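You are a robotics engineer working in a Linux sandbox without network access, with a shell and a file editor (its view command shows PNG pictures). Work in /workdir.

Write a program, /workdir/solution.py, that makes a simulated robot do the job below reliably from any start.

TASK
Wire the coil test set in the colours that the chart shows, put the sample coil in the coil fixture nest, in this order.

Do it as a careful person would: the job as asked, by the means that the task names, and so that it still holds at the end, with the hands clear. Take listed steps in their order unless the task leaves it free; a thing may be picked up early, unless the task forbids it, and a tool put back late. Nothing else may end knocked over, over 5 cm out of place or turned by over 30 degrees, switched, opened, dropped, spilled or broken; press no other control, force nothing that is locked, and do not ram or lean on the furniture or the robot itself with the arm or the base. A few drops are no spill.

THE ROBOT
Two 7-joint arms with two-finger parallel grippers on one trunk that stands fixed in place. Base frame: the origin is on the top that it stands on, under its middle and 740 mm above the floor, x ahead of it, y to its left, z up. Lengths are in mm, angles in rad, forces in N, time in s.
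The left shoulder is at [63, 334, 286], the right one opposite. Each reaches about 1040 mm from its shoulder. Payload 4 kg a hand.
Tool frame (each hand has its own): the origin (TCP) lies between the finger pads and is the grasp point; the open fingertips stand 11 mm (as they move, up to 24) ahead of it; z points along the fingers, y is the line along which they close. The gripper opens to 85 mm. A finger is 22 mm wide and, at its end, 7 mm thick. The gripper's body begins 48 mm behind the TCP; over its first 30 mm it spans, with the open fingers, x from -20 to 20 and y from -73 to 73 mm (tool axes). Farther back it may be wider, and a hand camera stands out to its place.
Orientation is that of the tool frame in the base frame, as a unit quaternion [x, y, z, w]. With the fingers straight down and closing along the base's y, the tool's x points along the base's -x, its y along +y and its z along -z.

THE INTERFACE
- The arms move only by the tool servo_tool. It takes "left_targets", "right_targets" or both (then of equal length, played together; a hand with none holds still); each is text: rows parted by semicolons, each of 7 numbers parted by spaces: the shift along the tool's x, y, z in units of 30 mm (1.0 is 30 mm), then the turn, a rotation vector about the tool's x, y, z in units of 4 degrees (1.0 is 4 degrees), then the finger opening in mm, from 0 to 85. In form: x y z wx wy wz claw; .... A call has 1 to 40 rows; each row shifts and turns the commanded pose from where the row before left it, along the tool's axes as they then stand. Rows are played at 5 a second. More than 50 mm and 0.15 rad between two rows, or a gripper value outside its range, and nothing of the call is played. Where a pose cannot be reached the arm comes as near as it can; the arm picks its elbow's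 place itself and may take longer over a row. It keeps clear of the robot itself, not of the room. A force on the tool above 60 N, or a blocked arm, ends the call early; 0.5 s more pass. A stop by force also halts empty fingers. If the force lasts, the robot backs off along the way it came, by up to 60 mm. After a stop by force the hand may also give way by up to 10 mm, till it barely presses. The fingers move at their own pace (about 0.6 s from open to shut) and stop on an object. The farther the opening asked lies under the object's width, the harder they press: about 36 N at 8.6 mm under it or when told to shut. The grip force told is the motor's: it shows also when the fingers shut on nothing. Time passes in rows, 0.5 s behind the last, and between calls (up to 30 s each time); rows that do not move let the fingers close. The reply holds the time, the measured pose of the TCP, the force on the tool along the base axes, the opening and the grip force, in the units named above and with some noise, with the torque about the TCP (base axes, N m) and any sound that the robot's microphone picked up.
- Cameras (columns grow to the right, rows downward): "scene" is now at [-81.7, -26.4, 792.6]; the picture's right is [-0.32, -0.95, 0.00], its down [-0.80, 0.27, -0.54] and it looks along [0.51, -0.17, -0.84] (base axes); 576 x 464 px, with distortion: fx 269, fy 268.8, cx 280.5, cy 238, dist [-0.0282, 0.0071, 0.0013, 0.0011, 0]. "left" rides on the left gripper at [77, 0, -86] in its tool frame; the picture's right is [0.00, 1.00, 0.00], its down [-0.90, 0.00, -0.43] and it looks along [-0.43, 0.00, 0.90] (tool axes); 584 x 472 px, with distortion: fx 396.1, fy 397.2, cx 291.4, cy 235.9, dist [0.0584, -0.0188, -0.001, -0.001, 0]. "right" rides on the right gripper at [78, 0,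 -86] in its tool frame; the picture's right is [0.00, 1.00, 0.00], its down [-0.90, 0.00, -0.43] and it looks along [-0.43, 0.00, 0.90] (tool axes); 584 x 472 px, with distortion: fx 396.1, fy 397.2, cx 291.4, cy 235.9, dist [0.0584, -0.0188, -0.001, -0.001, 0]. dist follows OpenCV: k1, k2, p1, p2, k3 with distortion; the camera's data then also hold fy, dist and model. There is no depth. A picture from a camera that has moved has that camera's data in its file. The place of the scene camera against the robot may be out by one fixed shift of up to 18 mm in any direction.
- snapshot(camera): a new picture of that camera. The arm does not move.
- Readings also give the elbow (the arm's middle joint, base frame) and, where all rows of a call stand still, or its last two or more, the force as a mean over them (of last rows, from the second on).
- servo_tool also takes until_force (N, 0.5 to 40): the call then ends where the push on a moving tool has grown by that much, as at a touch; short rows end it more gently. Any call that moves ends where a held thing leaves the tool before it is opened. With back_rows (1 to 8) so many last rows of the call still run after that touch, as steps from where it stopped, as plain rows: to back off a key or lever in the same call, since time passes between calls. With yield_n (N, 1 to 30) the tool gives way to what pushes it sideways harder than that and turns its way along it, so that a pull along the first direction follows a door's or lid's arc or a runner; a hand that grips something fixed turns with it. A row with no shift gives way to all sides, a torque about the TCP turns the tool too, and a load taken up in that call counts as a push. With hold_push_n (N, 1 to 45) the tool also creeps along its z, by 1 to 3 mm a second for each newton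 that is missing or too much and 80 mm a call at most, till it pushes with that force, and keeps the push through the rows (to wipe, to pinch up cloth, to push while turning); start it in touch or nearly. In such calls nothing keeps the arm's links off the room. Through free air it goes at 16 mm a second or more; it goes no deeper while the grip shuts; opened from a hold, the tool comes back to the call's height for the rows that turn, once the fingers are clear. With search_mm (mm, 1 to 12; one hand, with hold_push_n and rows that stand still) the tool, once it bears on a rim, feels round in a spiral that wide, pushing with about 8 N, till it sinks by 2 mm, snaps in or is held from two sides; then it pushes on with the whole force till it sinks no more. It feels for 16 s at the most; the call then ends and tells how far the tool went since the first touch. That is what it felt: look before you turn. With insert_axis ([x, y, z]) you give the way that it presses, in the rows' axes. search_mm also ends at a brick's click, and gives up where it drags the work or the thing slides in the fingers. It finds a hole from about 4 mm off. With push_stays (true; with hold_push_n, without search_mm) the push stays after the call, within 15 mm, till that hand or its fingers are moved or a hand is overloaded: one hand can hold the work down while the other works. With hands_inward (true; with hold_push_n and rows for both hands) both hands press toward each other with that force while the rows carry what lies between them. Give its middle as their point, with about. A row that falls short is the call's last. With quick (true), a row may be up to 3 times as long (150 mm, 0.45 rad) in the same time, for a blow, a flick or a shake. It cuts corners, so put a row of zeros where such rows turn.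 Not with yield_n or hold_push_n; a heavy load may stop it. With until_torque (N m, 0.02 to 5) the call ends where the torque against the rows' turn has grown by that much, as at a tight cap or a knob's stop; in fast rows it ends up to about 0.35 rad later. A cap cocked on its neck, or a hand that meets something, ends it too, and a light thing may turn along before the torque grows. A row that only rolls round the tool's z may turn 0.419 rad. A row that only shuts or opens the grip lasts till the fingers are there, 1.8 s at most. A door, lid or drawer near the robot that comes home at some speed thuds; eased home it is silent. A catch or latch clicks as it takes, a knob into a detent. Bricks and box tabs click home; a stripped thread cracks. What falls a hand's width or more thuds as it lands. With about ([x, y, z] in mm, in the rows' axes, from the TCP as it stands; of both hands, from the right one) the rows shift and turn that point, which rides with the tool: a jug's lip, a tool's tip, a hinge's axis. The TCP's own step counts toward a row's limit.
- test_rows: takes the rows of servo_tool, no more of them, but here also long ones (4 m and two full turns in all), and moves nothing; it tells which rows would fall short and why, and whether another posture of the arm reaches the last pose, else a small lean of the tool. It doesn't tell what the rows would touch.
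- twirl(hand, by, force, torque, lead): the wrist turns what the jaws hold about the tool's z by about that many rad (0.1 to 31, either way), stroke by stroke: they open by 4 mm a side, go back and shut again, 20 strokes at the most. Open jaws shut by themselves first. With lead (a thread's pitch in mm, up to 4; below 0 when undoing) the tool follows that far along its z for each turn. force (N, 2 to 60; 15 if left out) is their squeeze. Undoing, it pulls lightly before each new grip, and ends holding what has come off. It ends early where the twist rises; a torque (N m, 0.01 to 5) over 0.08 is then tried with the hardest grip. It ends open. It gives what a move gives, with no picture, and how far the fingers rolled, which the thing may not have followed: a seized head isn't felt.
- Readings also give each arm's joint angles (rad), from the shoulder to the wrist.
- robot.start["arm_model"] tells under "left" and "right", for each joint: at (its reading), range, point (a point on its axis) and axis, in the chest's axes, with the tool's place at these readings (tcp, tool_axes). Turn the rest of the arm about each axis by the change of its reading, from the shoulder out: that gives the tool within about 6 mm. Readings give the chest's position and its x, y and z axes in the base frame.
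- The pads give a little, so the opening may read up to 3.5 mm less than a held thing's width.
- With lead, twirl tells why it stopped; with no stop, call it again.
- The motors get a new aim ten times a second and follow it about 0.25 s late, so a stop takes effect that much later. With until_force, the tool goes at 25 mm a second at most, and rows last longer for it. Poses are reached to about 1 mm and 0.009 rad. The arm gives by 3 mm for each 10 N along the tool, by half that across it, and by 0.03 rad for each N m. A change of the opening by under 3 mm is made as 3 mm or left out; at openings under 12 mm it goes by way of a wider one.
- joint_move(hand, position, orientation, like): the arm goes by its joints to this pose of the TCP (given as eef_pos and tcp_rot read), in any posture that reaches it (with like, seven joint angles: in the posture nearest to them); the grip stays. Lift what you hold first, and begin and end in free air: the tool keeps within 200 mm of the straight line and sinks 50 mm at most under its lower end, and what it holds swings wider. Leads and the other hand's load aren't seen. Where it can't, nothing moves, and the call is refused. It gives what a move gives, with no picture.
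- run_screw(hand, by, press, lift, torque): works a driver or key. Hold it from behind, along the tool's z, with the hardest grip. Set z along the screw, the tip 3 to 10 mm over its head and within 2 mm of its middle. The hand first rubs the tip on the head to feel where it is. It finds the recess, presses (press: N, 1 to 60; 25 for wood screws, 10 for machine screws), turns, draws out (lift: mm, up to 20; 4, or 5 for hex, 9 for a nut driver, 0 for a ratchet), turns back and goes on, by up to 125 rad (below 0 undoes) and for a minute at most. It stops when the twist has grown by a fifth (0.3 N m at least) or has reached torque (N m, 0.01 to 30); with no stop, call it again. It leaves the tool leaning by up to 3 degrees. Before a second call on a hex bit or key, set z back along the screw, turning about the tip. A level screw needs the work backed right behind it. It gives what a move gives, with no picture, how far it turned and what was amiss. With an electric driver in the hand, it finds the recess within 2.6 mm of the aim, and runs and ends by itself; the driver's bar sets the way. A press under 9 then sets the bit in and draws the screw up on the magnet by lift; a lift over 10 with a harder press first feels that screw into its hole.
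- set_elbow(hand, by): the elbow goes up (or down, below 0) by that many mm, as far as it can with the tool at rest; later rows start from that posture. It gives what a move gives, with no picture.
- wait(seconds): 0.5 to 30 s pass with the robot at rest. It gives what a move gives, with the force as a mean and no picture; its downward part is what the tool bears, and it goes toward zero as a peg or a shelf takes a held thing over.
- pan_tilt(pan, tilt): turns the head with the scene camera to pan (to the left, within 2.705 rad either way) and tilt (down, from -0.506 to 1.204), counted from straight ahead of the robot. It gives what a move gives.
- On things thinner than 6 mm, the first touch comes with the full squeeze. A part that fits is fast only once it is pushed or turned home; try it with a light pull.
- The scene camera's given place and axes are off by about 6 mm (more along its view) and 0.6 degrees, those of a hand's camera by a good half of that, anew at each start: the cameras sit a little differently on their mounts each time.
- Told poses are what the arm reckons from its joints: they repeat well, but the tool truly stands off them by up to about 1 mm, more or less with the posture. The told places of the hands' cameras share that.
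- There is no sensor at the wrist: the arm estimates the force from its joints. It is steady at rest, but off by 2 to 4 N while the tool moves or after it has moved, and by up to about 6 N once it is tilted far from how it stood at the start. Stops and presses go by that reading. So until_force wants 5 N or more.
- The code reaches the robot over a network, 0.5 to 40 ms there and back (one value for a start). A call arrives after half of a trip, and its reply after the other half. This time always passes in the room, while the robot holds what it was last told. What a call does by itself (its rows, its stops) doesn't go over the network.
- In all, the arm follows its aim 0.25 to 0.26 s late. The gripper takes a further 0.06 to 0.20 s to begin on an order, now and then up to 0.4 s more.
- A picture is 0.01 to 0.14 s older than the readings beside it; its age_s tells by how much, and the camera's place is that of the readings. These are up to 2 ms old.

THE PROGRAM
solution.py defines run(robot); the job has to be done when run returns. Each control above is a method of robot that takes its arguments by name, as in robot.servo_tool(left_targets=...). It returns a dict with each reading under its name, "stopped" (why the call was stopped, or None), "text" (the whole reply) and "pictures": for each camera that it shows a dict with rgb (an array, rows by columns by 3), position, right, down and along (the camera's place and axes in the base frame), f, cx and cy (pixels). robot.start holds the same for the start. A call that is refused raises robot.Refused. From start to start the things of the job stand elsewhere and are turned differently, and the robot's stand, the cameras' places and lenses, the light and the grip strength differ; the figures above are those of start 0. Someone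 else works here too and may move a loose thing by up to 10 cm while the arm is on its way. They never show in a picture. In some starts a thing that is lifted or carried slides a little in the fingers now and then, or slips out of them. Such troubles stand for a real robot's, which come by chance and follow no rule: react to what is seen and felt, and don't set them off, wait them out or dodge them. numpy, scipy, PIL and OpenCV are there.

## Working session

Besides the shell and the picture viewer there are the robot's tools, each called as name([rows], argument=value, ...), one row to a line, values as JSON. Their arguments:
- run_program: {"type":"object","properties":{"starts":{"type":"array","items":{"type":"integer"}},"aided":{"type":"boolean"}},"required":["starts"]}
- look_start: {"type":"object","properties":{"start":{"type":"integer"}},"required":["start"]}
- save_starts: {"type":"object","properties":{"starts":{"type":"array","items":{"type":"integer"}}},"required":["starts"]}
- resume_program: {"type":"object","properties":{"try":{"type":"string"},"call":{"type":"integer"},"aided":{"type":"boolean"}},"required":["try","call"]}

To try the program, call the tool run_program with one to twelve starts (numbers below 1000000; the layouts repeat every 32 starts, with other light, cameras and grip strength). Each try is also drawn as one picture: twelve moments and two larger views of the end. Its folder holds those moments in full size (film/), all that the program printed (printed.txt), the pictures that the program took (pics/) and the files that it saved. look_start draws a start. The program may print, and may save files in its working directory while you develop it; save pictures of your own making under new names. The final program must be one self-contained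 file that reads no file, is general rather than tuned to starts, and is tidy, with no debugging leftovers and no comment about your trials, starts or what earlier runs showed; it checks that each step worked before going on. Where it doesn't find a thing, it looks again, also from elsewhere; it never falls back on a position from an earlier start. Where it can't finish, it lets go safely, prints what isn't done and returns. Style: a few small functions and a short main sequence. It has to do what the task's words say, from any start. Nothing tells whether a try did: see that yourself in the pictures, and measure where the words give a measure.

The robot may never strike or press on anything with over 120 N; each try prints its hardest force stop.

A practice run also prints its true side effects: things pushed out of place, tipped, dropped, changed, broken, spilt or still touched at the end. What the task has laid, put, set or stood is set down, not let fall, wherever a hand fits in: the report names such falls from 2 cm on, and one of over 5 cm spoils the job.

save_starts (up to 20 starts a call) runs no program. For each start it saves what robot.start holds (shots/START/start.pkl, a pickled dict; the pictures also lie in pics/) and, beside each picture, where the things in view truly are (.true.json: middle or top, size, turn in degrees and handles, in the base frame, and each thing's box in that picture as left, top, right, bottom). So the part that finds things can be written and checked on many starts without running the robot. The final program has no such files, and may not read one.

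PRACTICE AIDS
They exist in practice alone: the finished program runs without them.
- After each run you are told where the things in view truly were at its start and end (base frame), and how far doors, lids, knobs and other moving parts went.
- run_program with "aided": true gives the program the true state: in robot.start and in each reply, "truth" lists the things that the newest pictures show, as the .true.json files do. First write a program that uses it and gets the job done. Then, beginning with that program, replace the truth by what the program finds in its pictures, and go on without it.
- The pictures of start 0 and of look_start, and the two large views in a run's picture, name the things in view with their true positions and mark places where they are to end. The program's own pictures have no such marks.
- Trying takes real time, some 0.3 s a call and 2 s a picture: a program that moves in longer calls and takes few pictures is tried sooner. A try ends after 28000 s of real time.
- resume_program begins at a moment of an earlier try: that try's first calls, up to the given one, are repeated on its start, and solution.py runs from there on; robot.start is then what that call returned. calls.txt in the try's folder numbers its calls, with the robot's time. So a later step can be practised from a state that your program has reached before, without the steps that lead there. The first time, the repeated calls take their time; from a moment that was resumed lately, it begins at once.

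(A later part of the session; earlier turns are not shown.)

```bash
cd /workdir && ls && wc -l src/* && cat src/e_survey.py
```

```text
__pycache__
build.sh
cal0.pkl
cal0.py
cam0.py
cu.py
dev
dv.py
e1.py
e2.py
e3.py
e4.py
e5.py
e6.py
e7.py
e8.py
e9.py
ed.py
ev.py
feat.py
final.py
final_030.py
final_031.py
final_039.py
final_043.py
fitev.py
fitset.pkl
fitset.py
h1.py
h2.py
h3.py
h4.py
h5.py
h6.py
hq.py
hq2.py
ins.py
kin0.py
lib0.py
mkresume.py
mont.py
pics
q1.py
q2.py
q3.py
rc.py
row.py
rp.py
rp2.py
rp3.py
rp4.py
rp5.py
rp6.py
rp7.py
rp8.py
rp9.py
rq.py
runs
said.py
sd.sh
seq.py
shots
smoke.py
solution.py
src
src_018
src_022
src_024
src_025
src_030
src_031
src_039
src_043
sstat.py
start0
sv.py
t.py
t10.py
t2.py
t3.py
t4.py
t5.py
t6.py
t7.py
t8.py
t9.py
top.py
tp.py
tugs.py
ub.py
ub2.py
ub3.py
undef.py
v
  265 src/a_base.py
  244 src/b_hand.py
  121 src/c_setup.py
  256 src/d_sight.py
  261 src/e_survey.py
  216 src/f_plan.py
  344 src/g_wire.py
  133 src/h_coil.py
   28 src/z_main.py
 1868 total


# ---------------------------------------------------------------- what is on the bench

BENCH = Grid.flat((-640, -340), (640, 200), 4.0, 1.0)
STANDING, LYING = (Grid.flat((-620, -310), (620, 130), z, 2.0) for z in (0.0, PLUG_HALF_WIDTH))
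ARM_FOOT_RADIUS, POLE_RADIUS = 52.0, 70.0
BENCH_EDGE = -280.0
WORK_MIDDLE = vec(-80, -160, 0)
WORK_AREA = vec(-400, -262, 0), vec(400, -50, 0)  # corners of the part of the bench where plugs are laid


@dataclass
class TestSet:
    sockets: np.ndarray
    colours: list  # what the chart asks for at each socket
    nest: np.ndarray
    posts: list  # the places and radii of the robot's own parts that stand on the bench

    @property
    def cases(self):
        """Two corners of the box round the row of instruments."""
        return vec(self.sockets[0, 0] - 47, -0.5, 0), vec(self.sockets[-1, 0] + 47, 400, CASE_TOP)

    def seat(self, socket, gap=0.0):
        """A plug in a socket, or so far out of it."""
        return Plug(self.colours[socket], self.sockets[socket] - (PLUG_HALF_LENGTH + gap) * INWARD, np.pi / 2)

    def pair(self, colour):
        """The two sockets of a lead, the one farther from the middle first."""
        return sorted((k for k, wanted in enumerate(self.colours) if wanted == colour),
                      key=lambda k: -abs(self.sockets[k, 0] - WORK_MIDDLE[0]))

    def under_loops(self, colours, point):
        """Whether a point is inside or under the loop that one of some leads makes once it is wired."""
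        spans = (np.sort(self.sockets[self.pair(colour), 0]) for colour in colours)
        return any(left - 25 < point[0] < right + 25 and point[1] > (right - left) / 3 - 300 for left, right in spans)


@dataclass
class Sight:
    loose: list  # plugs that lie on the bench
    plugged: dict  # socket: the plug that sits in it
    coil: np.ndarray
    cables: dict  # colour: mask on BENCH

    @property
    def plugs(self):
        return self.loose + list(self.plugged.values())

    def with_ends_in(self, count):
        """The colours of the leads that have so many plugs in sockets."""
        return [colour for colour in COLOURS if sum(plug.colour == colour for plug in self.plugged.values()) == count]

    def unplugged(self, plug):
        return replace(self, plugged={socket: other for socket, other in self.plugged.items() if other is not plug})


def study_test_set(hand):
    """Find the sockets and the nest, and read the chart."""
    sockets = find_sockets(hand)
    colours, nest, middle = None, None, vec(sockets[4:8, 0].mean(), FIXTURE_HALF_DEPTH, NEST_FLOOR)
    for x, y, z, lean in ((-50, -90, 220, 65), (-30, -130, 220, 65), (-70, -50, 240, 65), (0, -90, 260, 55)):
        if colours is None and hand.travel(Pose(vec(x, y, z), attitude(np.pi / 2, np.radians(lean)))):
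            colours = chart_colours(hand.look())
    for height in (190, 240, 300):
        view = hand.look_from(middle + height * UP, middle, (60, 90, 120)) if nest is None else None
        nest = nest if view is None else fit_nest(view, middle)
    if colours is None or nest is None:
        raise Unfinished("the chart wasn't read" if colours is None else "the nest wasn't found")
    foot, pole = hand.frame.inverse()([hand.foot, np.zeros(3)])
    return TestSet(sockets, colours, nest, [(foot, ARM_FOOT_RADIUS), (pole, POLE_RADIUS)])


def plug_hull(plug, margin=0.0):
    half = PLUG_HALF_WIDTH + margin
    return plug.pose(lattice((-PLUG_HALF_LENGTH - margin, PLUG_HALF_LENGTH + margin), (-half, half), (-half, half)))


def views_of_socket(views, test_set, socket):
    """The pictures that show the place of a socket's plug."""
    return [view for view in views if view.sees(test_set.seat(socket).at - np.outer((0, 12, 30), INWARD)).all()]


def spot_plugged(views, test_set, sockets):
    """The plugs that sit in some of the given sockets, fully or in part."""
    plugged, gaps = {}, np.arange(-2.0, 15.0)
    for socket in sockets:
        places = np.array([test_set.seat(socket, gap).at for gap in gaps])
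        scores = [seated_likeness(view, test_set.colours[socket], places)
                  for view in views_of_socket(views, test_set, socket)]
        if not scores or np.mean(scores, axis=0).max() > 0.45:
            plugged[socket] = test_set.seat(socket)
    return plugged


def measure_gap(views, test_set, socket):
    """How far a socket's plug stands out from its seat; infinite if no plug is seen there."""
    def fit(view, plug):
        return max(edge_contrast(view, replace(plug, at=plug.at + (aside, 0, 0)), 0.3) for aside in range(-2, 3))
    gaps, views = np.arange(-2.0, 15.0), views_of_socket(views, test_set, socket)
    scores = [np.mean([fit(view, test_set.seat(socket, gap)) for view in views] or 0) for gap in gaps]
    return gaps[np.argmax(scores)] if max(scores) > 0.22 else np.inf


def cable_tops(plugged, colour, points):
    """How high a lead would reach over some points of the bench: it sinks slowly from its sockets."""
    ends = [plug.at for plug in plugged.values() if plug.colour == colour]
    slopes = [end[2] + 8 - norm((points - end)[..., :2]) / 5 for end in ends]
    return np.max([np.full(points.shape[:-1], 2 * CABLE_RADIUS), *slopes], axis=0)


def cable_masks(views, plugged):
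    """Where the leads of each colour lie, without the wide green of the floor."""
    cables, points = {}, BENCH.points()
    for colour in COLOURS:
        points[..., 2] = np.maximum(cable_tops(plugged, colour, points) - 5, BENCH.corner[2])
        inks = [np.zeros(BENCH.shape)] + [view.sample(view.inks[colour], points) for view in views]
        cables[colour] = np.any([(ink > 0.6) & (cv2.blur(ink, (35, 35)) < 0.45) for ink in inks], axis=0)
    return cables


def make_out(views, test_set, used):
    """What some pictures from above show, given the sockets that a plug was brought to."""
    views = [view.without(view.box(*test_set.cases)) for view in views]
    likeness, coil = max((spot_coil(view, STANDING) for view in views), key=lambda pair: pair[0], default=(0, None))
    if likeness < 0.55:
        coil = next((at for at in (spot_winding(view, STANDING) for view in views) if at is not None), None)
    if coil is not None:
        views = [view.without(view.outline(coil_hull(coil, 8))) for view in views]
    plugged, loose = spot_plugged(views, test_set, used), []
    views = [view.without(np.any([view.hidden] + [view.outline(plug_hull(plug, 2)) for plug in plugged.values()], 0))
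             for view in views]
    for plug in sorted((plug for view in views for plug in spot_plugs(view, LYING)), key=lambda plug: -plug.score):
        same = [other for other in loose + list(plugged.values()) if other.colour == plug.colour]
        apart = all(norm(plug.at - post) > radius for post, radius in test_set.posts)
        if apart and len(same) < 2 and all(norm(plug.at - other.at) > 20 for other in same):
            loose.append(plug)
    return Sight(loose, plugged, coil, cable_masks(views, plugged))


def cable_ink(sight, colour):
    return cv2.GaussianBlur(np.float32(grown(sight.cables[colour], 3)), (0, 0), 1.5)


def trace_cable(sight, plug):
    """Points 5 mm apart from a plug's middle along its cable, as far as that can be followed."""
    ink, heading = cable_ink(sight, plug.colour), plug.heading + np.pi
    track = list(plug.pose(lattice(range(0, -26, -5), (0,), (0,))))
    kinks, bends = lattice(np.linspace(-0.3, 0.3, 13), np.linspace(-0.15, 0.15, 9)).T[..., None]
    turns = kinks + bends * np.arange(8)
    while len(track) < 105:
        arcs = track[-1] + np.cumsum(5 * np.stack([np.cos(heading + turns), np.sin(heading + turns), 0 * turns], -1), 1)
        scores = ink[BENCH.cells(arcs)].mean(-1) - (kinks ** 2 + 4 * bends ** 2)[:, 0]
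        best = np.argmax(scores)
        if scores[best] < 0.2:
            break
        track.append(arcs[best, 0])
        heading += turns[best, 0]
    return np.array(track) * (1, 1, 0)


def cable_tracks(sight, colour):
    """The course of a loose lead from each end; where no plug is seen, as found from its straightest piece."""
    tracks = [trace_cable(sight, plug) for plug in sight.loose if plug.colour == colour]
    points = BENCH.points()[sight.cables[colour]][::20]
    points = points[(np.abs(points[:, 0]) < 400) & (points[:, 1] > BENCH_EDGE + 10) & (points[:, 1] < -10)]
    if tracks or not len(points):
        return tracks
    headings = np.radians(range(0, 180, 5))
    pieces = points[:, None, None] + [np.outer(range(-50, 51, 5), level(heading)) for heading in headings]
    scores = cable_ink(sight, colour)[BENCH.cells(pieces)].mean(-1)
    point, way = np.unravel_index(np.argmax(scores), scores.shape)
    back, forth = (trace_cable(sight, Plug(colour, points[point], headings[way] + half)) for half in (0, np.pi))
    return [np.vstack([first[::-1], second[1:]]) for first, second in ((back, forth), (forth, back))]


def survey(hand, test_set, used):
    """Look the bench over from above, and again from elsewhere while something is missing."""
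    stops = [(-300, -130), (0, -130), (300, -130)]
    stops = stops if hand.aim.at[0] < 0 else stops[::-1]
    stops += [(450, -50), (-450, -50), (430, -220), (-430, -220), (140, -60), (-170, -60), (0, -240)]
    views = []
    hand.grip(OPEN)
    for count, (x, y) in enumerate(stops, 1):
        view = hand.look_from(vec(x, y, 420), vec(x, y, 0), range(0, 360, 90 if count <= 3 else 30))
        views += [view] if view else []
        if count in (3, 5, 7, len(stops)):
            sight = make_out(views, test_set, used)
            if len(sight.plugs) == SOCKET_COUNT and sight.coil is not None:
                break
    return sight


def standing_out(hand, test_set):
    """The sockets whose plugs don't look fully seated from close by."""
    stops = np.linspace(test_set.sockets[0, 0] - 20, test_set.sockets[-1, 0] + 20, 6)
    views = [hand.look_from(vec(x, -60, 230), vec(x, -25, 30), range(0, 360, 90)) for x in stops]
    views = [view.without(view.box(*test_set.cases)) for view in views if view]
    say("gaps", [float(measure_gap(views, test_set, socket)) for socket in range(SOCKET_COUNT)])
    return {socket for socket in range(SOCKET_COUNT) if measure_gap(views, test_set, socket) > 1.5}


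def look_closely(hand, point, across, distance=200.0):
    """Pictures of a point from above, from either side of it."""
    views = [hand.look_from(point + distance * (UP + side * across), point) for side in (0.27, -0.27)]
    return [view for view in views if view]


class Relief:
    """The heights of what is on the bench, without a plug that is to be taken or the loose parts of one lead."""

    def __init__(self, test_set, sight, target=None, without=None):
        self.heights = np.zeros(BENCH.shape, np.float32)
        for plug in sight.plugs:
            if plug is not target and (plug.colour != without or plug not in sight.loose):
                self.add(plug_hull(plug, 1.0), plug.at[2] + PLUG_HALF_WIDTH)
                self.add(plug.pose(lattice((-28, 33), (-3, 3), (0,))), plug.at[2] + 3)
        low, high = test_set.cases
        self.add(lattice((low[0] - 2, high[0] + 2), (low[1] - 2, high[1]), (0,)), CASE_TOP + 2)
        if sight.coil is not None:
            self.add(sight.coil + circle(COIL_RADIUS + 12, 0), COIL_HEIGHT + 5)
        for post, radius in test_set.posts:
            self.add(post + circle(radius + 8, 0), 400.0)
        self.solids = self.heights.copy()  # all but the cables, which give way
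        self.add_cables({colour: mask for colour, mask in sight.cables.items() if colour != without}, sight, target)

    @staticmethod
    def patch(points):
        mask = np.zeros(BENCH.shape, np.uint8)
        return cv2.fillConvexPoly(mask, cv2.convexHull(np.int32(BENCH.cells(points)[::-1]).T.copy()), 1) > 0

    def add(self, points, height):
        mask = self.patch(points)
        self.heights[mask] = np.maximum(self.heights[mask], height)

    def add_cables(self, cables, sight, target):
        for colour, mask in cables.items():
            shadows = np.zeros(BENCH.shape, bool)
            for plug in sight.loose:
                if plug.colour == colour:
                    mask = mask & ~self.patch(plug_hull(plug, 9.0 if colour == "black" else 5.0))
                elif colour == "black":
                    shadows |= self.patch(plug_hull(plug, 13.0))
            if colour == "black":
                mask = ndimage.binary_propagation(opened(mask, 3) & ~shadows, mask=opened(mask, 3))
            heights = cable_tops(sight.plugged, colour, BENCH.point(*np.nonzero(mask)))
            if target:
                over = mask[BENCH.cells(target.pose(lattice(range(-14, 15), (-1, 0, 1), (0,))))].sum() > 5
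                near = self.patch(plug_hull(target, 15.0))[mask]
                heights = np.maximum(heights, near * (target.at[2] + (PLUG_HALF_WIDTH if over else -5)))
            self.heights[mask] = np.maximum(self.heights[mask], heights)

    def room(self, points, cables=True):
        """How far the points can sink before one of them touches something."""
        return np.min(points[..., 2] - (self.heights if cables else self.solids)[BENCH.cells(points)], axis=-1)

    def clearance(self):
        """How far each spot of the work area is from anything, up to 30 mm; tall things count as wider."""
        taken = (self.heights > 0) | grown(self.heights > 35, 65) | ~self.patch(lattice(*np.transpose(WORK_AREA)))
        return np.minimum(ndimage.distance_transform_edt(~taken) * BENCH.step, 30.0)
```

```bash
cd /workdir && cat src/g_wire.py
```

```text
# ---------------------------------------------------------------- handling plugs

# What the shut fingers read on a plug's faces, on its faces or across its corners, and on a cable.
FACE_WIDTHS, PLUG_WIDTHS, CABLE_WIDTHS = (11.0, 14.8), (11.0, 19.5), (1.0, 9.0)
PLUG_FLANKS = lattice(range(-14, 7, 2), range(-11, 12), (0,))
SEATING_PUSH, BINDING_PUSH, HARDEST_PUSH = 14.0, 27.0, 40.0
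PULL = 33.0  # how far a plug is drawn to get it out of its socket


def come_down(hand, tool, opening):
    """Lower the fingers to a pose, feeling for what is under them; True if they got near it."""
    hover = tool + HOVER
    if not hand.travel(hover, hand.plan(hover, tool)[1]):
        return False
    hand.grip(opening)
    slant = UP if opening == SHUT else UP - tool.axes[2, 1] * tool.axes[:, 1]  # open fingers move along their pads
    if hand.move(tool + 26 * slant / slant[2]):
        hand.aim = hand.pose
        if not hand.move(tool, until_force=8):
            hand.move(hand.aim + 1.5 * UP)
    return norm(hand.pose.at - tool.at) < 5


def pinch(hand, tool, opening, widths):
    """Come down on a thing and shut the fingers; True if they hold something of the right width."""
    if come_down(hand, tool, opening) and widths[0] < hand.grip(SHUT) < widths[1]:
        return True
    say("no grip", hand.pose.at - tool.at, hand)
    let_go(hand, opening)
    return False


def let_go(hand, opening):
    """Open the fingers, draw them back along themselves and lift the hand."""
    hand.grip(opening)
    clear = hand.aim - 20 * hand.aim.axes[:, 2]
    hand.move(clear, clear + 58 * UP, step=15)


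def same_plug(plug, plugs):
    """The same plug as found in other pictures, or None."""
    return next((other for other in plugs if other.colour == plug.colour and norm(other.at - plug.at) < 20), None)


def draw_clear(hand, relief, plug):
    """Draw the held plug back from under what lies over its front, so that this doesn't ride along on the pin."""
    if relief.heights[BENCH.cells(plug.pose(PLUG_FRONT))].any():
        steps = (hand.aim + 2 * UP - back * level(plug.heading) for back in (10, 20, 30, 40))
        way = list(takewhile(lambda pose: relief.room(pose(hand_points(13.0))) > -2 * CABLE_RADIUS, steps))
        say("draw clear", len(way))
        if way:
            hand.move(*way, until_force=8)


def take_plug(hand, test_set, sight, plug, seat, restarts):
    """Look at a plug from close by and take it; its pose in tool axes, or None.

    The more often its lead was laid out anew, the poorer a grasp will do.
    """
    tag("close")
    views = look_closely(hand, plug.at, level(plug.heading + np.pi / 2))
    near = make_out(views, test_set, sight.plugged)
    if same_plug(plug, near.loose) is None:
        say("not seen", plug)
        return None
    others = [same_plug(other, near.loose) or other for other in sight.loose if other is not plug]
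    plug = fit_plug(views, same_plug(plug, near.loose))
    relief = Relief(test_set, Sight([plug] + others, sight.plugged, sight.coil if near.coil is None else near.coil,
                                    near.cables), plug)
    grasp = plan_grasp(hand, relief, plug, seat)
    say("grasp", plug, grasp, hand)
    crowded = relief.heights[BENCH.cells(plug.pose(PLUG_FLANKS))].any()  # a wide grip may then hold a cable as well
    widths = FACE_WIDTHS if crowded and restarts < 2 else PLUG_WIDTHS
    if grasp.cost > RESTART_COST + 1.5 * restarts + 1 or not pinch(hand, grasp.tool, grasp.opening, widths):
        return None
    draw_clear(hand, relief, plug)
    return grasp.held


def unplug(hand, relief, plug, seat):
    """Pull a plug out of its socket, with a grasp that leads to a seat; its pose in tool axes, or None."""
    grasp = plan_grasp(hand, relief, plug, seat, PULL + 3)
    say("unplug", plug, grasp, hand)
    if grasp.cost == np.inf or not pinch(hand, grasp.tool, grasp.opening, PLUG_WIDTHS):
        return None
    hand.move(hand.aim - PULL * INWARD, step=4)
    say("unplugged", hand)
    return grasp.held


def hang_free(hand, path):
    """Lift the held lead along a path; where it catches on something, go back. True if it hangs free."""
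    if hand.move(*path, until_force=10):
        return True
    passed = np.argmin([norm(pose.at - hand.aim.at) for pose in path])
    say("caught", hand.aim.at, hand)
    if hand.aim.at[2] > path[0].at[2]:
        hand.move(*path[:max(passed, 1)][::-1], step=20)
    return False


def rocking(hand, aim, socket):
    """Poses that rock the held plug about its socket, the way that it can turn between the fingers."""
    lever = hand.pose.at - socket
    turns = [turn(angle * aim.axes[:, 1]) for angle in (0.11, -0.11)]
    return [Pose(aim.at + rock @ lever - lever, rock @ aim.axes) for rock in turns]


def press_home(hand, axes, socket, rest):
    """Push a plug whose pin is in its socket, step by step, straight and free of side loads; True if it snapped in.

    `axes` are the tool's with the plug straight, `rest` is the force that the hand read in free air.
    """
    snapped = hand.heard("snap")
    for _ in range(18):
        load, tips = hand.force - rest, hand.pose(finger_sections(hand.width, 1)[0])
        if -load[1] > (SEATING_PUSH if snapped else HARDEST_PUSH) or tips[:, 1].max() > 0:
            break
        straight = hand.aim.axes @ turn(0.7 * turn_between(hand.pose.axes, axes))
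        aim = Pose(hand.aim.at + 3.5 * INWARD + load * (0.3, 0, 0.3), straight)
        moved = hand.move(*(rocking(hand, aim, socket) if -load[1] > BINDING_PUSH else []), aim, step=8)
        snapped = snapped or hand.heard("snap")
        if not moved:
            break
    say("press", snapped, _, hand.pose.at, load, hand)
    hand.move(Pose(hand.pose.at, axes))
    return snapped


def insert(hand, goal):
    """From in front of the socket, feel for it with the held plug; True once the pin is in."""
    before = hand.pose
    for search in (6, 11):
        hand.play([[0] * 6 + [SHUT]] * 10, hold_push_n=12, search_mm=search,
                  insert_axis=(INWARD @ hand.aim.axes).tolist())
        hand.aim = hand.pose
        say("search", hand.pose.at - goal.at, hand.reading.get(f"the {hand.side} tool went since the first touch"), hand)
        if hand.heard("snap") or "sank" in (hand.reading["stopped"] or "") or hand.pose.at[1] > goal.at[1] - 8:
            return True
        hand.move(hand.aim - 18 * INWARD, before, step=10)
    return False


def lay_down(hand, relief, held):
    """Lay the held plug on a free spot near by and let go of it."""
    plug, free = hand.aim @ held, relief.clearance()
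    spots = [Plug("", plug.at * (1, 1, 0) + shift, heading_of(plug.axes[:, 0]))
             for shift in lattice(range(-150, 151, 15), range(-150, 61, 15), (PLUG_HALF_WIDTH + 1,))]
    spots.sort(key=lambda spot: norm(spot.at - plug.at) / 12 - free[BENCH.cells(spot.pose(PLUG_LINE))].min())
    for tool in (tool_at(spot, held) for spot in spots[:60]):
        if relief.room(tool(hand_points(24.0))) > -4 and hand.plan(hand.aim, tool)[0] < np.inf:
            hand.move(tool.at_height(max(hand.aim.at[2], 50)), until_force=12)
            break
    hand.move(hand.aim - ((hand.aim @ held).at[2] - PLUG_HALF_WIDTH - 1) * UP, until_force=7)
    say("laid down", (hand.aim @ held).at, hand)
    let_go(hand, 24.0)


def plug_in(hand, test_set, relief, held, socket, places):
    """Take the held plug to its socket; True if it went home.

    With places to lift it to, the whole lead is first taken up and laid out on top of the others.
    """
    _, goal = plan_insertion(hand, relief, test_set.seat(socket), held, hand.aim)
    way = goal and carry_path(hand.aim, goal - STAND_OFF * INWARD)
    if way and places:
        spot = landing_spot(relief, test_set.sockets[socket])
        path = hang_path(hand, held, way[0], places, spot, way[-3])
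        say("hang", spot, path and path[3].at)
        if path:
            way = way[-3:] if hang_free(hand, path) else None
    if way:
        carried, rest = hand.move(*way, until_force=12), hand.force
        say("carried", carried, hand)
        if carried and hand.width > PLUG_WIDTHS[0] and insert(hand, goal):
            snapped = press_home(hand, goal.axes, test_set.sockets[socket], rest)
            if snapped or hand.pose.at[1] > goal.at[1] - 9:
                let_go(hand, 24.0)
                return snapped
            hand.move(hand.aim - 25 * INWARD, step=10)
    if hand.width > PLUG_WIDTHS[0]:
        lay_down(hand, relief, held)
    else:
        let_go(hand, 24.0)
    return False


def press_again(hand, test_set, sight, socket):
    """Push home a plug that sits in its socket, from behind its shoulders if that can be done.

    Returns whether a plug was seen or felt there.
    """
    tag("again")
    views = look_closely(hand, test_set.seat(socket, 15).at, vec(1, 0, 0))
    gap = measure_gap([view.without(view.box(*test_set.cases)) for view in views], test_set, socket)
    relief = Relief(test_set, sight.unplugged(sight.plugged[socket]))
    say("again", socket, float(gap))
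    for back in (23, 4):
        grasp = plan_grasp(hand, relief, test_set.seat(socket, back + (4 if gap == np.inf else gap)))
        if grasp.cost < np.inf and pinch(hand, grasp.tool, grasp.opening, (CABLE_WIDTHS[0], 20.0)):
            press_home(hand, grasp.tool.axes, test_set.sockets[socket], hand.force * INWARD)
            let_go(hand, 24.0)
            return True
    return gap < np.inf


def hoist(hand, tool, path, descent):
    """Pinch a cable, lift its lead free and lay it down again."""
    say("hoist", tool.at, path[3].at, descent[-1].at)
    if pinch(hand, tool, CABLE_OPENING, CABLE_WIDTHS):
        if not (hang_free(hand, path) and hand.move(*descent, until_force=9)):
            hand.move(hand.aim.at_height(descent[-1].at[2]), until_force=9)
        let_go(hand, CABLE_OPENING)


def rake(hand, start, end):
    """Make a stroke over the bench with the shut fingers."""
    say("rake", start.at, end.at)
    if come_down(hand, start, SHUT):
        hand.move(end, until_force=12)
    let_go(hand, SHUT)


def lay_out_anew(hand, test_set, sight, colour, restarts):
    """Move a loose lead by its cable, or rake it off the instruments where it lies against them."""
    plan = plan_hoist(hand, test_set, sight, colour, 2 * restarts)
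    if plan:
        return hoist(hand, *plan)
    strokes = (plan_rake(hand, Relief(test_set, sight, without=colour), track) for track in cable_tracks(sight, colour))
    stroke = next(filter(None, strokes), None)
    if stroke:
        rake(hand, *stroke)


# ---------------------------------------------------------------- wiring

MOST_RESTARTS = 6


@dataclass(eq=False)
class Job:
    """A plug to be taken to a socket. A restart lays a lead out anew: from its seated plug, or else by its cable."""
    cost: float
    colour: str
    plug: Plug
    socket: int
    restart: bool = False


def restarts_of(colour, setbacks):
    return sum(job.restart and job.colour == colour for job in setbacks)


def lead_jobs(hand, test_set, sight, colour, setbacks):
    """The ways to get on with one lead, given the jobs that were restarts or failed."""
    restarts, pair = restarts_of(colour, setbacks), test_set.pair(colour)
    seated = next((sight.plugged[socket] for socket in pair if socket in sight.plugged), None)
    jobs = [Job(RESTART_COST + 1.5 * restarts, colour, seated, pair[restarts % 2], restart=True)]
    socket = next(socket for socket in pair if socket not in sight.plugged)
    failed = list(takewhile(lambda job: not job.restart, [job for job in setbacks[::-1] if job.colour == colour]))
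    for plug in sight.loose:
        if plug.colour == colour:
            cost = plan_grasp(hand, Relief(test_set, sight, plug), plug, test_set.seat(socket)).cost
            cost = min(cost, 2.0 if seated else 3.0)  # what seems shut in from afar is still worth a close look
            cost += sum(1.8 for job in failed if norm(job.plug.at - plug.at) < 150)
            jobs.append(Job(cost, colour, plug, socket))
    return jobs


def urgency(sight, colour):
    """How much it matters to take a lead early: seated plugs would shut it in, or it lies near the bench's edge."""
    lanes = [plug.at[1] for plug in sight.loose if plug.colour == colour] or [0.0]
    return np.clip(max(lanes) / 120 + 0.9, 0, 0.8) + (min(lanes) < BENCH_EDGE + 22)


def next_job(hand, test_set, sight, setbacks):
    """Finish a lead that is begun; else begin one so that the loops will shut in as few plugs as can be."""
    wired, begun = sight.with_ends_in(2), sight.with_ends_in(1)
    jobs = {colour: lead_jobs(hand, test_set, sight, colour, setbacks) for colour in begun or sight.with_ends_in(0)}

    def cost(job, earlier):
        if job.restart or begun:
            return job.cost
        return job.cost * 0.75 ** len(earlier) + THREADING_COST * test_set.under_loops([*wired, *earlier], job.plug.at)

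    def trouble(order):
        return sum(min(cost(job, order[:k]) for job in jobs[colour]) + k * urgency(sight, colour)
                   for k, colour in enumerate(order))
    say("costs", {c[:3]: [round(float(job.cost), 1) for job in jobs[c][1:]] for c in jobs}, [c[:3] for c in min(permutations(jobs), key=trouble)])
    return min(jobs[min(permutations(jobs), key=trouble)[0]], key=lambda job: cost(job, ()))


def do_job(hand, test_set, sight, job, restarts):
    """Returns whether a plug was taken to the job's socket, and whether it went home."""
    if job.plug is None:
        lay_out_anew(hand, test_set, sight, job.colour, restarts)
        return False, False
    ends = [plug.at for plug in sight.loose if plug.colour == job.colour and plug is not job.plug]
    far_end = ends[0] if ends else trace_cable(sight, job.plug)[-1]
    sight, seat = sight.unplugged(job.plug), test_set.seat(job.socket)
    relief = Relief(test_set, sight, without=job.colour)
    if job.restart:
        held, places = unplug(hand, relief, job.plug, seat), lift_places(job.plug.at, far_end, False)
    else:
        held = take_plug(hand, test_set, sight, job.plug, seat, restarts)
        threaded = test_set.under_loops(sight.with_ends_in(2), job.plug.at)
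        places = lift_places(job.plug.at, far_end, threaded) if job.colour in sight.with_ends_in(0) else None
        say("threaded", threaded)
    return held is not None, held is not None and plug_in(hand, test_set, relief, held, job.socket, places)


def wire(hand, test_set):
    """Put all plugs into their sockets, and see that they are home; returns the last sight of the bench."""
    setbacks, presses = [], np.zeros(SOCKET_COUNT, int)
    used, home = set(), set()  # the sockets that may hold a plug, and those where it was pushed home
    used, home = set(globals().get("USED", ())), set(globals().get("USED", ()))  # dev
    for _ in range(60):
        tag("survey")
        sight = survey(hand, test_set, used)
        say("survey", sight, hand)
        used = set(sight.plugged)
        home &= used
        if len(home) == SOCKET_COUNT:
            tag("row")
            home -= {socket for socket in standing_out(hand, test_set) if presses[socket] < 3}
            if len(home) == SOCKET_COUNT:
                return sight
        if home != used:
            presses[list(used - home)] += 1
            used = home = home | {socket for socket in used - home if press_again(hand, test_set, sight, socket)}
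            continue
        job = next_job(hand, test_set, sight, setbacks)
        restarts = restarts_of(job.colour, setbacks)
        say("job", job.socket, job.plug, float(job.cost), "RESTART " + job.colour if job.restart else "")
        if restarts > MOST_RESTARTS:
            break
        taken, seated = do_job(hand, test_set, sight, job, restarts)
        setbacks += [job] if job.restart or not seated else []
        if taken:
            used, presses[job.socket] = used | {job.socket}, 0
            home = home | {job.socket} if seated else home - {job.socket}
    raise Unfinished(f"{SOCKET_COUNT - len(home)} plugs aren't in their sockets")
```

```bash
cd /workdir && cat src/h_coil.py src/z_main.py
```

```text
# ---------------------------------------------------------------- the coil

COIL_WIDTHS, COIL_OPENING = (29.0, 38.0), 52.0
COIL_GRIP = 40.0  # the grasp point's height over the coil's feet
# Shifts (mm) and turns (degrees) with which the coil is tried in the nest.
NEST_TRIES = [(0, 0, 0), (0, 0, 6), (0, 0, -6), (2.5, 0, 0), (-2.5, 0, 0), (0, 2.5, 0), (0, -2.5, 0),
              (0, 0, 12), (0, 0, -12), *lattice((-2.5, 2.5), (-2.5, 2.5), (0,))]


def measure_coil(hand, guess):
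    """The coil's pose from close by, on the bench or on the instruments; None if it isn't near the guess."""
    views = look_closely(hand, guess + COIL_MIDDLE, INWARD, 190.0)
    planes = [(view, Grid.flat(guess - 130, guess + 130, z, 2.0)) for view in views for z in (0.0, NEST_FLOOR)]
    places = [at for likeness, at in starmap(spot_coil, planes) if likeness > 0.5]
    if places:
        return fit_coil(views, max(places, key=lambda at: sum(coil_likeness(view, at) for view in views)))
    return fit_lying_coil(views, [at for at in starmap(spot_winding, planes) if at is not None])


def quarter_turns(pose, pivot):
    return [Pose(pivot, turn(quarter * np.pi / 2 * UP)) @ (pose - pivot) for quarter in range(4)]


def coil_path(tool, goal):
    """Tool poses that lift the coil well over the nest's rim and carry it to a goal."""
    first, last = (pose.at_height(NEST_RIM + 35 + COIL_GRIP) for pose in (tool, goal))
    return [first, *between([first, last])]


def plan_coil_move(hand, relief, coil, targets):
    """The tool poses that take the coil by its top or its plate and set it down in one of some poses, or None."""
    def room(pose):
        return min(relief.room(pose(hand_points(opening))) for opening in (COIL_OPENING, 35.0))

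    best = np.inf, None
    for lean, back, heading, flipped in product(range(0, 161, 10), (0, 11), range(0, 360, 15), (False, True)):
        axes = attitude(np.radians(heading), np.radians(lean), 0.0, flipped)
        held = Pose((COIL_GRIP if lean < 90 else COIL_PLATE) * UP - back * axes[:, 2], axes)
        tool = coil @ held
        cost = lean / 30 + back / 3 + max(4 - room(tool), 0) / 2
        if cost >= best[0] or room(tool) < 0.5 or cost + hand.plan(tool)[0] >= best[0]:
            continue
        for goal in (target @ held for target in targets):
            total = (cost + norm(turn_between(tool.axes, goal.axes)) / 3
                     + hand.plan(tool + HOVER, tool, *coil_path(tool, goal), goal)[0])
            if total < best[0] and wrist_in_front(goal) and room(goal) > 0.5:
                best = total, (tool, goal)
    return best[1]


def plan_stopover(hand, relief, coil):
    """A move that stands the coil on a free spot, or else lays it there so that it can be stood up; or None."""
    middle, free = coil(COIL_MIDDLE) * (1, 1, 0), relief.clearance()
    spots = sorted(lattice(range(-400, 401, 40), range(-240, -59, 40), (0,)),
                   key=lambda spot: norm(spot - middle) + 0.8 * norm(spot - WORK_MIDDLE) - 30 * free[BENCH.cells(spot)])
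    upright = [pose for spot in spots[:3] for pose in quarter_turns(Pose(spot, np.eye(3)), spot)]
    lying = (pose for spot in spots[:3] for pose in quarter_turns(coil + (spot - middle), spot))
    detours = (plan_coil_move(hand, relief, coil, [pose])
               for pose in lying if plan_coil_move(hand, relief, pose, upright))
    return plan_coil_move(hand, relief, coil, upright) or next(filter(None, detours), None)


def has_slid(hand, first_view, coil):
    """Whether the held coil has moved in the fingers since a picture showed it in a pose."""
    outline = first_view.outline(coil(coil_hull(np.zeros(3), 1.0))) & ~first_view.hidden
    pattern = (first_view.slopes * outline[..., None])[30:-30, 30:-30]
    scores = cv2.matchTemplate(hand.look().slopes, pattern, cv2.TM_CCORR)
    say("slide", np.subtract(np.unravel_index(np.argmax(scores), scores.shape), 30))
    return norm(np.subtract(np.unravel_index(np.argmax(scores), scores.shape), 30)) > 7


def set_down(hand, tool):
    """Lower the held coil till it bears; True if that is no higher than planned."""
    if hand.move(tool + 16 * UP, until_force=8):
        hand.aim = hand.pose
        hand.move(tool - 10 * UP, step=3, until_force=6)
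    say("lowered", hand.pose.at - tool.at, hand)
    hand.move(hand.pose)
    return hand.pose.at[2] < tool.at[2] + 1.9


def seat_coil(hand, nest, coil, tool, goal):
    """Take the held coil into the nest; where it slides in the fingers or won't go down, put it back."""
    way, first_view = coil_path(tool, goal), hand.look()
    for x, y, angle in NEST_TRIES if hand.move(*way, until_force=12) else ():
        if has_slid(hand, first_view, coil):
            break
        if set_down(hand, Pose(nest + (x, y, 0), turn(np.radians(angle) * UP)) @ (goal - nest)):
            return True
        hand.move(hand.aim + 8 * UP)
    if hand.width > COIL_WIDTHS[0]:
        hand.move(hand.aim.at_height(way[0].at[2]), way[0], until_force=12)
        set_down(hand, tool)
    return False


def move_coil(hand, test_set, relief, coil):
    """Take the coil to the nest if it stands on the bench, else to a free spot; True if it went down in the nest."""
    nest, stands = test_set.nest, coil.at[2] == 0 and coil.axes[2, 2] > 0.99
    direct = stands and plan_coil_move(hand, relief, coil, quarter_turns(Pose(nest, np.eye(3)), nest))
    move = direct or plan_stopover(hand, relief, coil)
    say("move", bool(direct), move and [(pose.at, pose.axes[:, 2] * 100) for pose in move])
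    if move is None:
        raise Unfinished("no grasp was found on it")
    if not pinch(hand, move[0], COIL_OPENING, COIL_WIDTHS):
        return False
    tag("coil held")
    seated = direct and seat_coil(hand, nest, coil, *move)
    if not direct and hand.move(*coil_path(*move), until_force=12):
        set_down(hand, move[1])
    let_go(hand, COIL_OPENING)
    return seated


def place_coil(hand, test_set, sight):
    """Put the coil in the nest, and see that it stands there."""
    guess, seated = sight.coil, False
    for _ in range(12):
        tag("coil placed")
        hand.grip(OPEN)
        coil = None if guess is None else measure_coil(hand, guess)
        say("coil", seated, coil and (coil.at, coil.axes[:, 0] * 100, coil.axes[:, 2] * 100), test_set.nest)
        if coil is None:
            sight = survey(hand, test_set, sight.plugged)
            guess = test_set.nest if sight.coil is None else sight.coil
        elif seated and norm(coil(COIL_MIDDLE) - COIL_MIDDLE - test_set.nest) < 4:
            return
        else:
            seated = move_coil(hand, test_set, Relief(test_set, replace(sight, coil=None)), coil)
            guess = test_set.nest if seated else hand.aim((0, 0, 20)) * (1, 1, 0)
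    raise Unfinished("it wasn't found" if coil is None else "it wouldn't go in")


# ---------------------------------------------------------------- the job

def release(hand):
    """Lower whatever the hand still holds till it bears, and let go of it."""
    if hand.claw == SHUT:
        hand.aim = hand.pose
        hand.move(hand.aim.at_height(20.0), until_force=7)
        let_go(hand, min(hand.width + 14, OPEN))


def run(robot):
    hand, undone = None, "the test set isn't wired and the coil isn't in its nest"
    try:
        frame = find_layout(robot)
        hand, spare = (Hand(robot, side, frame) for side in ("right", "left")[::1 if frame.axes[0, 0] > 0 else -1])
        park(spare)
        test_set = study_test_set(hand)
        say("set", test_set)
        sight = wire(hand, test_set)
        undone = "the coil isn't in its nest"
        place_coil(hand, test_set, sight)
        print("The test set is wired and the coil is in its nest.")
    except (Unfinished, robot.Refused) as reason:
        print(f"Not done: {undone} ({reason}).")
        if hand:
            release(hand)
```

```bash
cd /workdir && cat src/f_plan.py
```

```text
# ---------------------------------------------------------------- choosing grasps

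HOVER = 60 * UP  # from here the fingers come down on a thing
CARRY_Z = 88.0  # the hand carries a plug at this height
STAND_OFF = PIN_LENGTH + 9  # from this far out a plug feels for its socket
HANG_Z = 590.0  # a lead that is held at this height hangs clear of all on the bench
DROOP = 45.0  # how far a hanging lead stands out behind its plug
LAID_LENGTH = 410.0  # how far along the bench a lead reaches from a socket
PEEL_Y = -190.0  # leads are lifted this far from the instruments
U_MIDDLE = vec(-80, -150, 0)  # a lead that is folded in two is laid here
CABLE_OPENING = 18.0
RESTART_COST = 3.5  # a grasp that costs more than this is worse than laying the lead out anew
THREADING_COST = 2.5  # for taking hold of a lead inside another's loop
PLUG_SIDE = lattice(range(-13, 14, 2), (0,), (-3, -1.5, 0, 1.5, 3))


@dataclass
class Grasp:
    cost: float
    tool: Pose = None
    opening: float = None
    held: Pose = None  # the plug in tool axes, once the fingers are shut


@cache
def sweep_points(opening, width):
    """Points on the hand, close together where the fingertips sweep as they shut on a width."""
    reach, across = tip_reach(width), np.arange(width / 2 + 2.5, opening / 2 + FINGER_THICKNESS + 1.6, 1.5)
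    tips = lattice(np.arange(-12, 13, 3), np.r_[across, -across], (reach,))
    edges = lattice((-12, 12), np.r_[across, -across], (reach - 4, reach - 8, reach - 13))
    return np.vstack([tips, edges, hand_points(opening)])


def as_held(tool, plug):
    """A plug's pose in tool axes once the fingers have shut on it."""
    local = tool.inverse() @ plug.pose
    axis = local.axes[:, 0] * (1, 0, 1) / norm(local.axes[:, 0] * (1, 0, 1))
    across = vec(0, np.sign(local.axes[1, 1]), 0)
    return Pose(local.at * (1, 0, 1), np.column_stack([axis, across, np.cross(axis, across)]))


def tool_at(plug, held, roll=0.0):
    """The tool pose that puts the held plug so, rolled about its pin."""
    return plug.pose @ Pose(np.zeros(3), turn((roll, 0, 0))) @ held.inverse()


def between(poses, count=3):
    """The poses after the first, with some more on the way from each to the next."""
    return [start.toward(end, k / count) for start, end in zip(poses, poses[1:]) for k in range(1, count + 1)]


def carry_path(start, goal):
    """Tool poses that lead from the bench up, across and down to a goal."""
    first, last = (pose.at_height(CARRY_Z) for pose in (start, goal - 40 * INWARD))
    return [first, *between([first, last], 4), goal - 12 * INWARD, goal]


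def landing_spot(relief, start):
    """A free spot for the end of a lead that is laid out from a place, past the middle of the bench."""
    free, side = relief.clearance(), np.sign(WORK_MIDDLE[0] - start[0])

    def crowding(spot):
        line = spot + side * lattice(range(-70, 31, 5), (0,), (0,))
        return abs(spot[1] - WORK_MIDDLE[1]) / 8 - free[BENCH.cells(line)].mean()
    return min((vec(start[0] + side * LAID_LENGTH, y, 0) for y in range(-90, -201, -10)), key=crowding)


def lift_places(start, far_end, threaded):
    """Where to lift a lead to, the best first: over its far part, or straight up where that is through a loop."""
    return [vec(start[0] + share * (far_end[0] - start[0]), PEEL_Y, 0)
            for share in ((0.0, 0.1, 0.2, 0.3) if threaded else (0.7, 0.5, 0.3))]


def hanging_poses(hand, held, places, low):
    """The best tool poses, with their costs, in which the held lead hangs over a place and that lead to a low pose."""
    ways, turns = [], np.radians(lattice((0, 45, -45, 90, -90, 135, -135), (0, 20, 40, 60)))
    for (rank, place), (turned, pitch) in product(enumerate(places), turns):
        heading = heading_of((low @ held).axes[:, 0]) + turned
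        pose = tool_at(Plug("", place + HANG_Z * UP + DROOP * np.cos(pitch) * level(heading), heading, pitch), held)
        strain = hand.plan(low, *between([low, pose]))[0]
        ways.append((0.7 * rank + abs(pitch - 0.5) + 0.3 * abs(turned) + strain, pose))
    return sorted(ways, key=lambda way: way[0])[:14]


def hang_path(hand, held, first, places, spot, last):
    """Tool poses that lift the held lead till it hangs free over a spot, to be laid out from there to a last pose."""
    best, nearer = (np.inf, None), np.sign(last.at[0] - spot[0]) * lattice((0, 50, 100, 150), (0,), (0,))
    for (rise, lifted), (fall, moved) in product(hanging_poses(hand, held, places, first),
                                                 hanging_poses(hand, held, spot + nearer, last)):
        if rise + fall < best[0]:
            path = [first, *between([first, lifted, moved])]
            cost = rise + fall + hand.plan(*path, *between([moved, last]))[0]
            best = (cost, path) if cost < best[0] else best
    return best[1]


def plan_insertion(hand, relief, seat, held, start):
    """The cost and the tool pose of the best way to seat a plug that is held at `start`."""
    best = np.inf, None
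    for roll in np.radians([0, 12, -12, 24, -24, 30, -30, 36, -36]):
        tool = tool_at(seat, held, roll)
        if 1.5 * abs(roll) < best[0] and relief.room(tool(hand_points(24.0)), cables=False) > 1:
            cost = 1.5 * abs(roll) + hand.plan(start, *carry_path(start, tool - STAND_OFF * INWARD), tool)[0]
            best = (cost, tool) if cost < best[0] else best
    return best


def fit_fingers(relief, plug, axes, skew):
    """The best place for the fingers on a plug with the tool's axes given."""
    best, reach = Grasp(np.inf), tip_reach(2 * PLUG_HALF_WIDTH)
    least = 2 * PLUG_HALF_WIDTH / np.cos(skew) + 2 * FINGER_HALF_WIDTH * np.tan(abs(skew))
    for (spare, narrow), along in product(((13, 0.0), (7, 0.3), (4, 1.0)), (-4, -8, 0, -12, 4, 8)):
        opening = float(round(least + spare))
        pad = Pose(plug.pose((along, 0, 0)), axes) @ Pose(vec(0, 0, 5 - reach), np.eye(3))
        rise = max(1.2 - relief.room(pad(sweep_points(opening, 2 * PLUG_HALF_WIDTH))), -1.0)
        tool = pad + rise * UP
        sides = [tool.inverse()(plug.pose(PLUG_SIDE + (0, side * PLUG_HALF_WIDTH, 0))) for side in (-1, 1)]
        cover = min(np.mean((np.abs(side[:, 0]) < FINGER_HALF_WIDTH) & (side[:, 2] < reach)) for side in sides)
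        cost = narrow + 0.03 * abs(along + 4) + 12 * max(0.55 - cover, 0) ** 2 / 0.55
        if cover > 0.2 and cost < best.cost:
            best = Grasp(cost, tool, opening, as_held(tool, plug))
    return best


def attitudes():
    """Ways to hold the hand to a plug, the plainest first: cost, lean, roll, skew and flip."""
    angles = product(range(0, 51, 10), (0, 12, -12, 18, -18, 33, -33), (0, 18, -18, 35, -35))
    return sorted((0.012 * abs(lean - 10) + 0.06 * abs(roll) + 0.05 * abs(skew), *np.radians([lean, roll, skew]), flip)
                  for lean, roll, skew in angles for flip in (False, True))


def plan_grasp(hand, relief, plug, seat=None, pull=0.0):
    """The best grasp on a plug; with a seat given, one that also leads there after a pull away from the sockets."""
    best = Grasp(np.inf)
    for prior, lean, roll, skew, flipped in attitudes():
        axes = attitude(plug.heading + skew, lean, roll, flipped)
        if prior >= best.cost or hand.plan(Pose(plug.at - 18 * axes[:, 2], axes))[0] + prior >= best.cost:
            continue
        grasp = fit_fingers(relief, plug, axes, skew)
        if grasp.cost + prior < best.cost:
            onward = (plan_insertion(hand, relief, seat, grasp.held, grasp.tool - pull * INWARD)[0] if seat
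                      else hand.plan(grasp.tool + HOVER, grasp.tool)[0])
            grasp.cost += prior + onward
            best = grasp if grasp.cost < best.cost else best
    return best


def cable_grasps(hand, relief, track):
    """The best way to pinch a cable at each point of its track: cost, index, tool pose, and the cable in tool axes."""
    for k in range(10, min(len(track) - 3, 60), 2):
        heading, ways = heading_of(track[k - 2] - track[k + 2]), []
        for lean, roll, flipped in product((0, 20, -20, 40, -40), (0, 20, -20), (False, True)):
            axes = attitude(heading, np.radians(lean), np.radians(roll), flipped)
            tips = np.vstack([finger_sections(2 * CABLE_RADIUS, side)[0] for side in (-1, 1)]) @ axes.T
            lowest = tips[tips[:, 2] < tips[:, 2].min() + 4].mean(0)
            tool = Pose(track[k] - (lowest[0], lowest[1], tips[:, 2].min() - 0.3), axes)
            if track[k, 1] > BENCH_EDGE and relief.room(tool(sweep_points(CABLE_OPENING, 8.0))) > -1.5:
                ways.append((k / 25 + abs(lean) / 40 + abs(roll) / 15 + hand.plan(tool + HOVER, tool)[0], tool))
        cost, tool = min(ways, key=lambda way: way[0], default=(np.inf, None))
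        if cost < np.inf:
            yield cost, k, tool, tool.inverse() @ Plug("", track[k] + CABLE_RADIUS * UP, heading).pose


def layings(hand, relief, cable, short):
    """Ways to lay a lead that is pinched so far from its nearer end: where it lands, and where the pinch ends up.

    Held far from both ends, it trails behind the hand as a U, so that it can't arch up between the fingers.
    """
    if short < 110:
        side = 1 if cable.axes[0, 0] > 0 else -1
        end = WORK_MIDDLE[0] + side * (230 - short)
        spot = landing_spot(relief, vec(end, 0, 0))
        return [(spot, Plug("", vec(end, spot[1], 12), heading_of((side, 0))))]
    sides = np.sign(hand.frame.inverse()(hand.foot)[0]) * lattice((1, -1), (0,), (0,))
    turns = np.copysign(np.pi / 2, cable.axes[1, 0]) * vec(1, -1)
    return [(U_MIDDLE + (out - LAID_LENGTH + 70) * side, Plug("", U_MIDDLE + out * side + 12 * UP, heading))
            for side, out, heading in product(sides, (120, 70, 160), turns)]


def plan_hoist(hand, test_set, sight, colour, skip):
    """Tool poses that pinch a lead by its cable, lift it free and lay it along the middle of the bench, or None.

    So many of the best places to pinch it are passed over as `skip` says.
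    """
    relief, wired = Relief(test_set, sight, without=colour), sight.with_ends_in(2)
    ways = [(cost + THREADING_COST * test_set.under_loops(wired, track[k]), k, tool, held, track)
            for track in cable_tracks(sight, colour) for cost, k, tool, held in cable_grasps(hand, relief, track)]
    for _, k, tool, held, track in sorted(ways, key=lambda way: way[0])[min(skip, len(ways) // 2):][:15]:
        places = lift_places(track[k], track[-1], test_set.under_loops(wired, track[k]))
        short = min(5 * k, 240)
        for spot, end in layings(hand, relief, tool @ held, short):
            last = tool_at(end, held)
            if hand.plan(last)[0] < np.inf and relief.room(last(hand_points(CABLE_OPENING))) > 0:
                descent = [last.at_height(CARRY_Z), last]
                path = hang_path(hand, held, tool.at_height(CARRY_Z), places, spot - short * UP, descent[0])
                if path:
                    return tool, path, descent
    return None


def plan_rake(hand, relief, track):
    """Tool poses for the start and the end of a stroke of the shut fingers that draws a cable off the instruments."""
    best, points = (np.inf, None), hand_points(SHUT)
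    choices = product(range(8, len(track) - 8, 2), (10, 7, 5), (15, 25), (100, 50), (False, True))
    for k, behind, roll, length, flipped in choices:
        axes = attitude(0.0, 0.0, np.radians(roll), flipped)
        edge = vec(0, -np.sign(axes[1, 1]) * FINGER_THICKNESS, tip_reach(SHUT))
        start = Pose(track[k] + (0, behind, 0.3) - axes @ edge, axes)
        end, cost = start - length * INWARD, k / 20 + 10 / behind + 50 / length
        if cost < best[0] and track[k, 1] > -110 and relief.room(start(points)) > 0:
            if min(relief.room(pose(points)) for pose in between([start, end], 20)) > -2 * CABLE_RADIUS:
                cost += hand.plan(start + HOVER, start, end)[0]
                best = (cost, (start, end)) if cost < best[0] else best
    return best[1]
```

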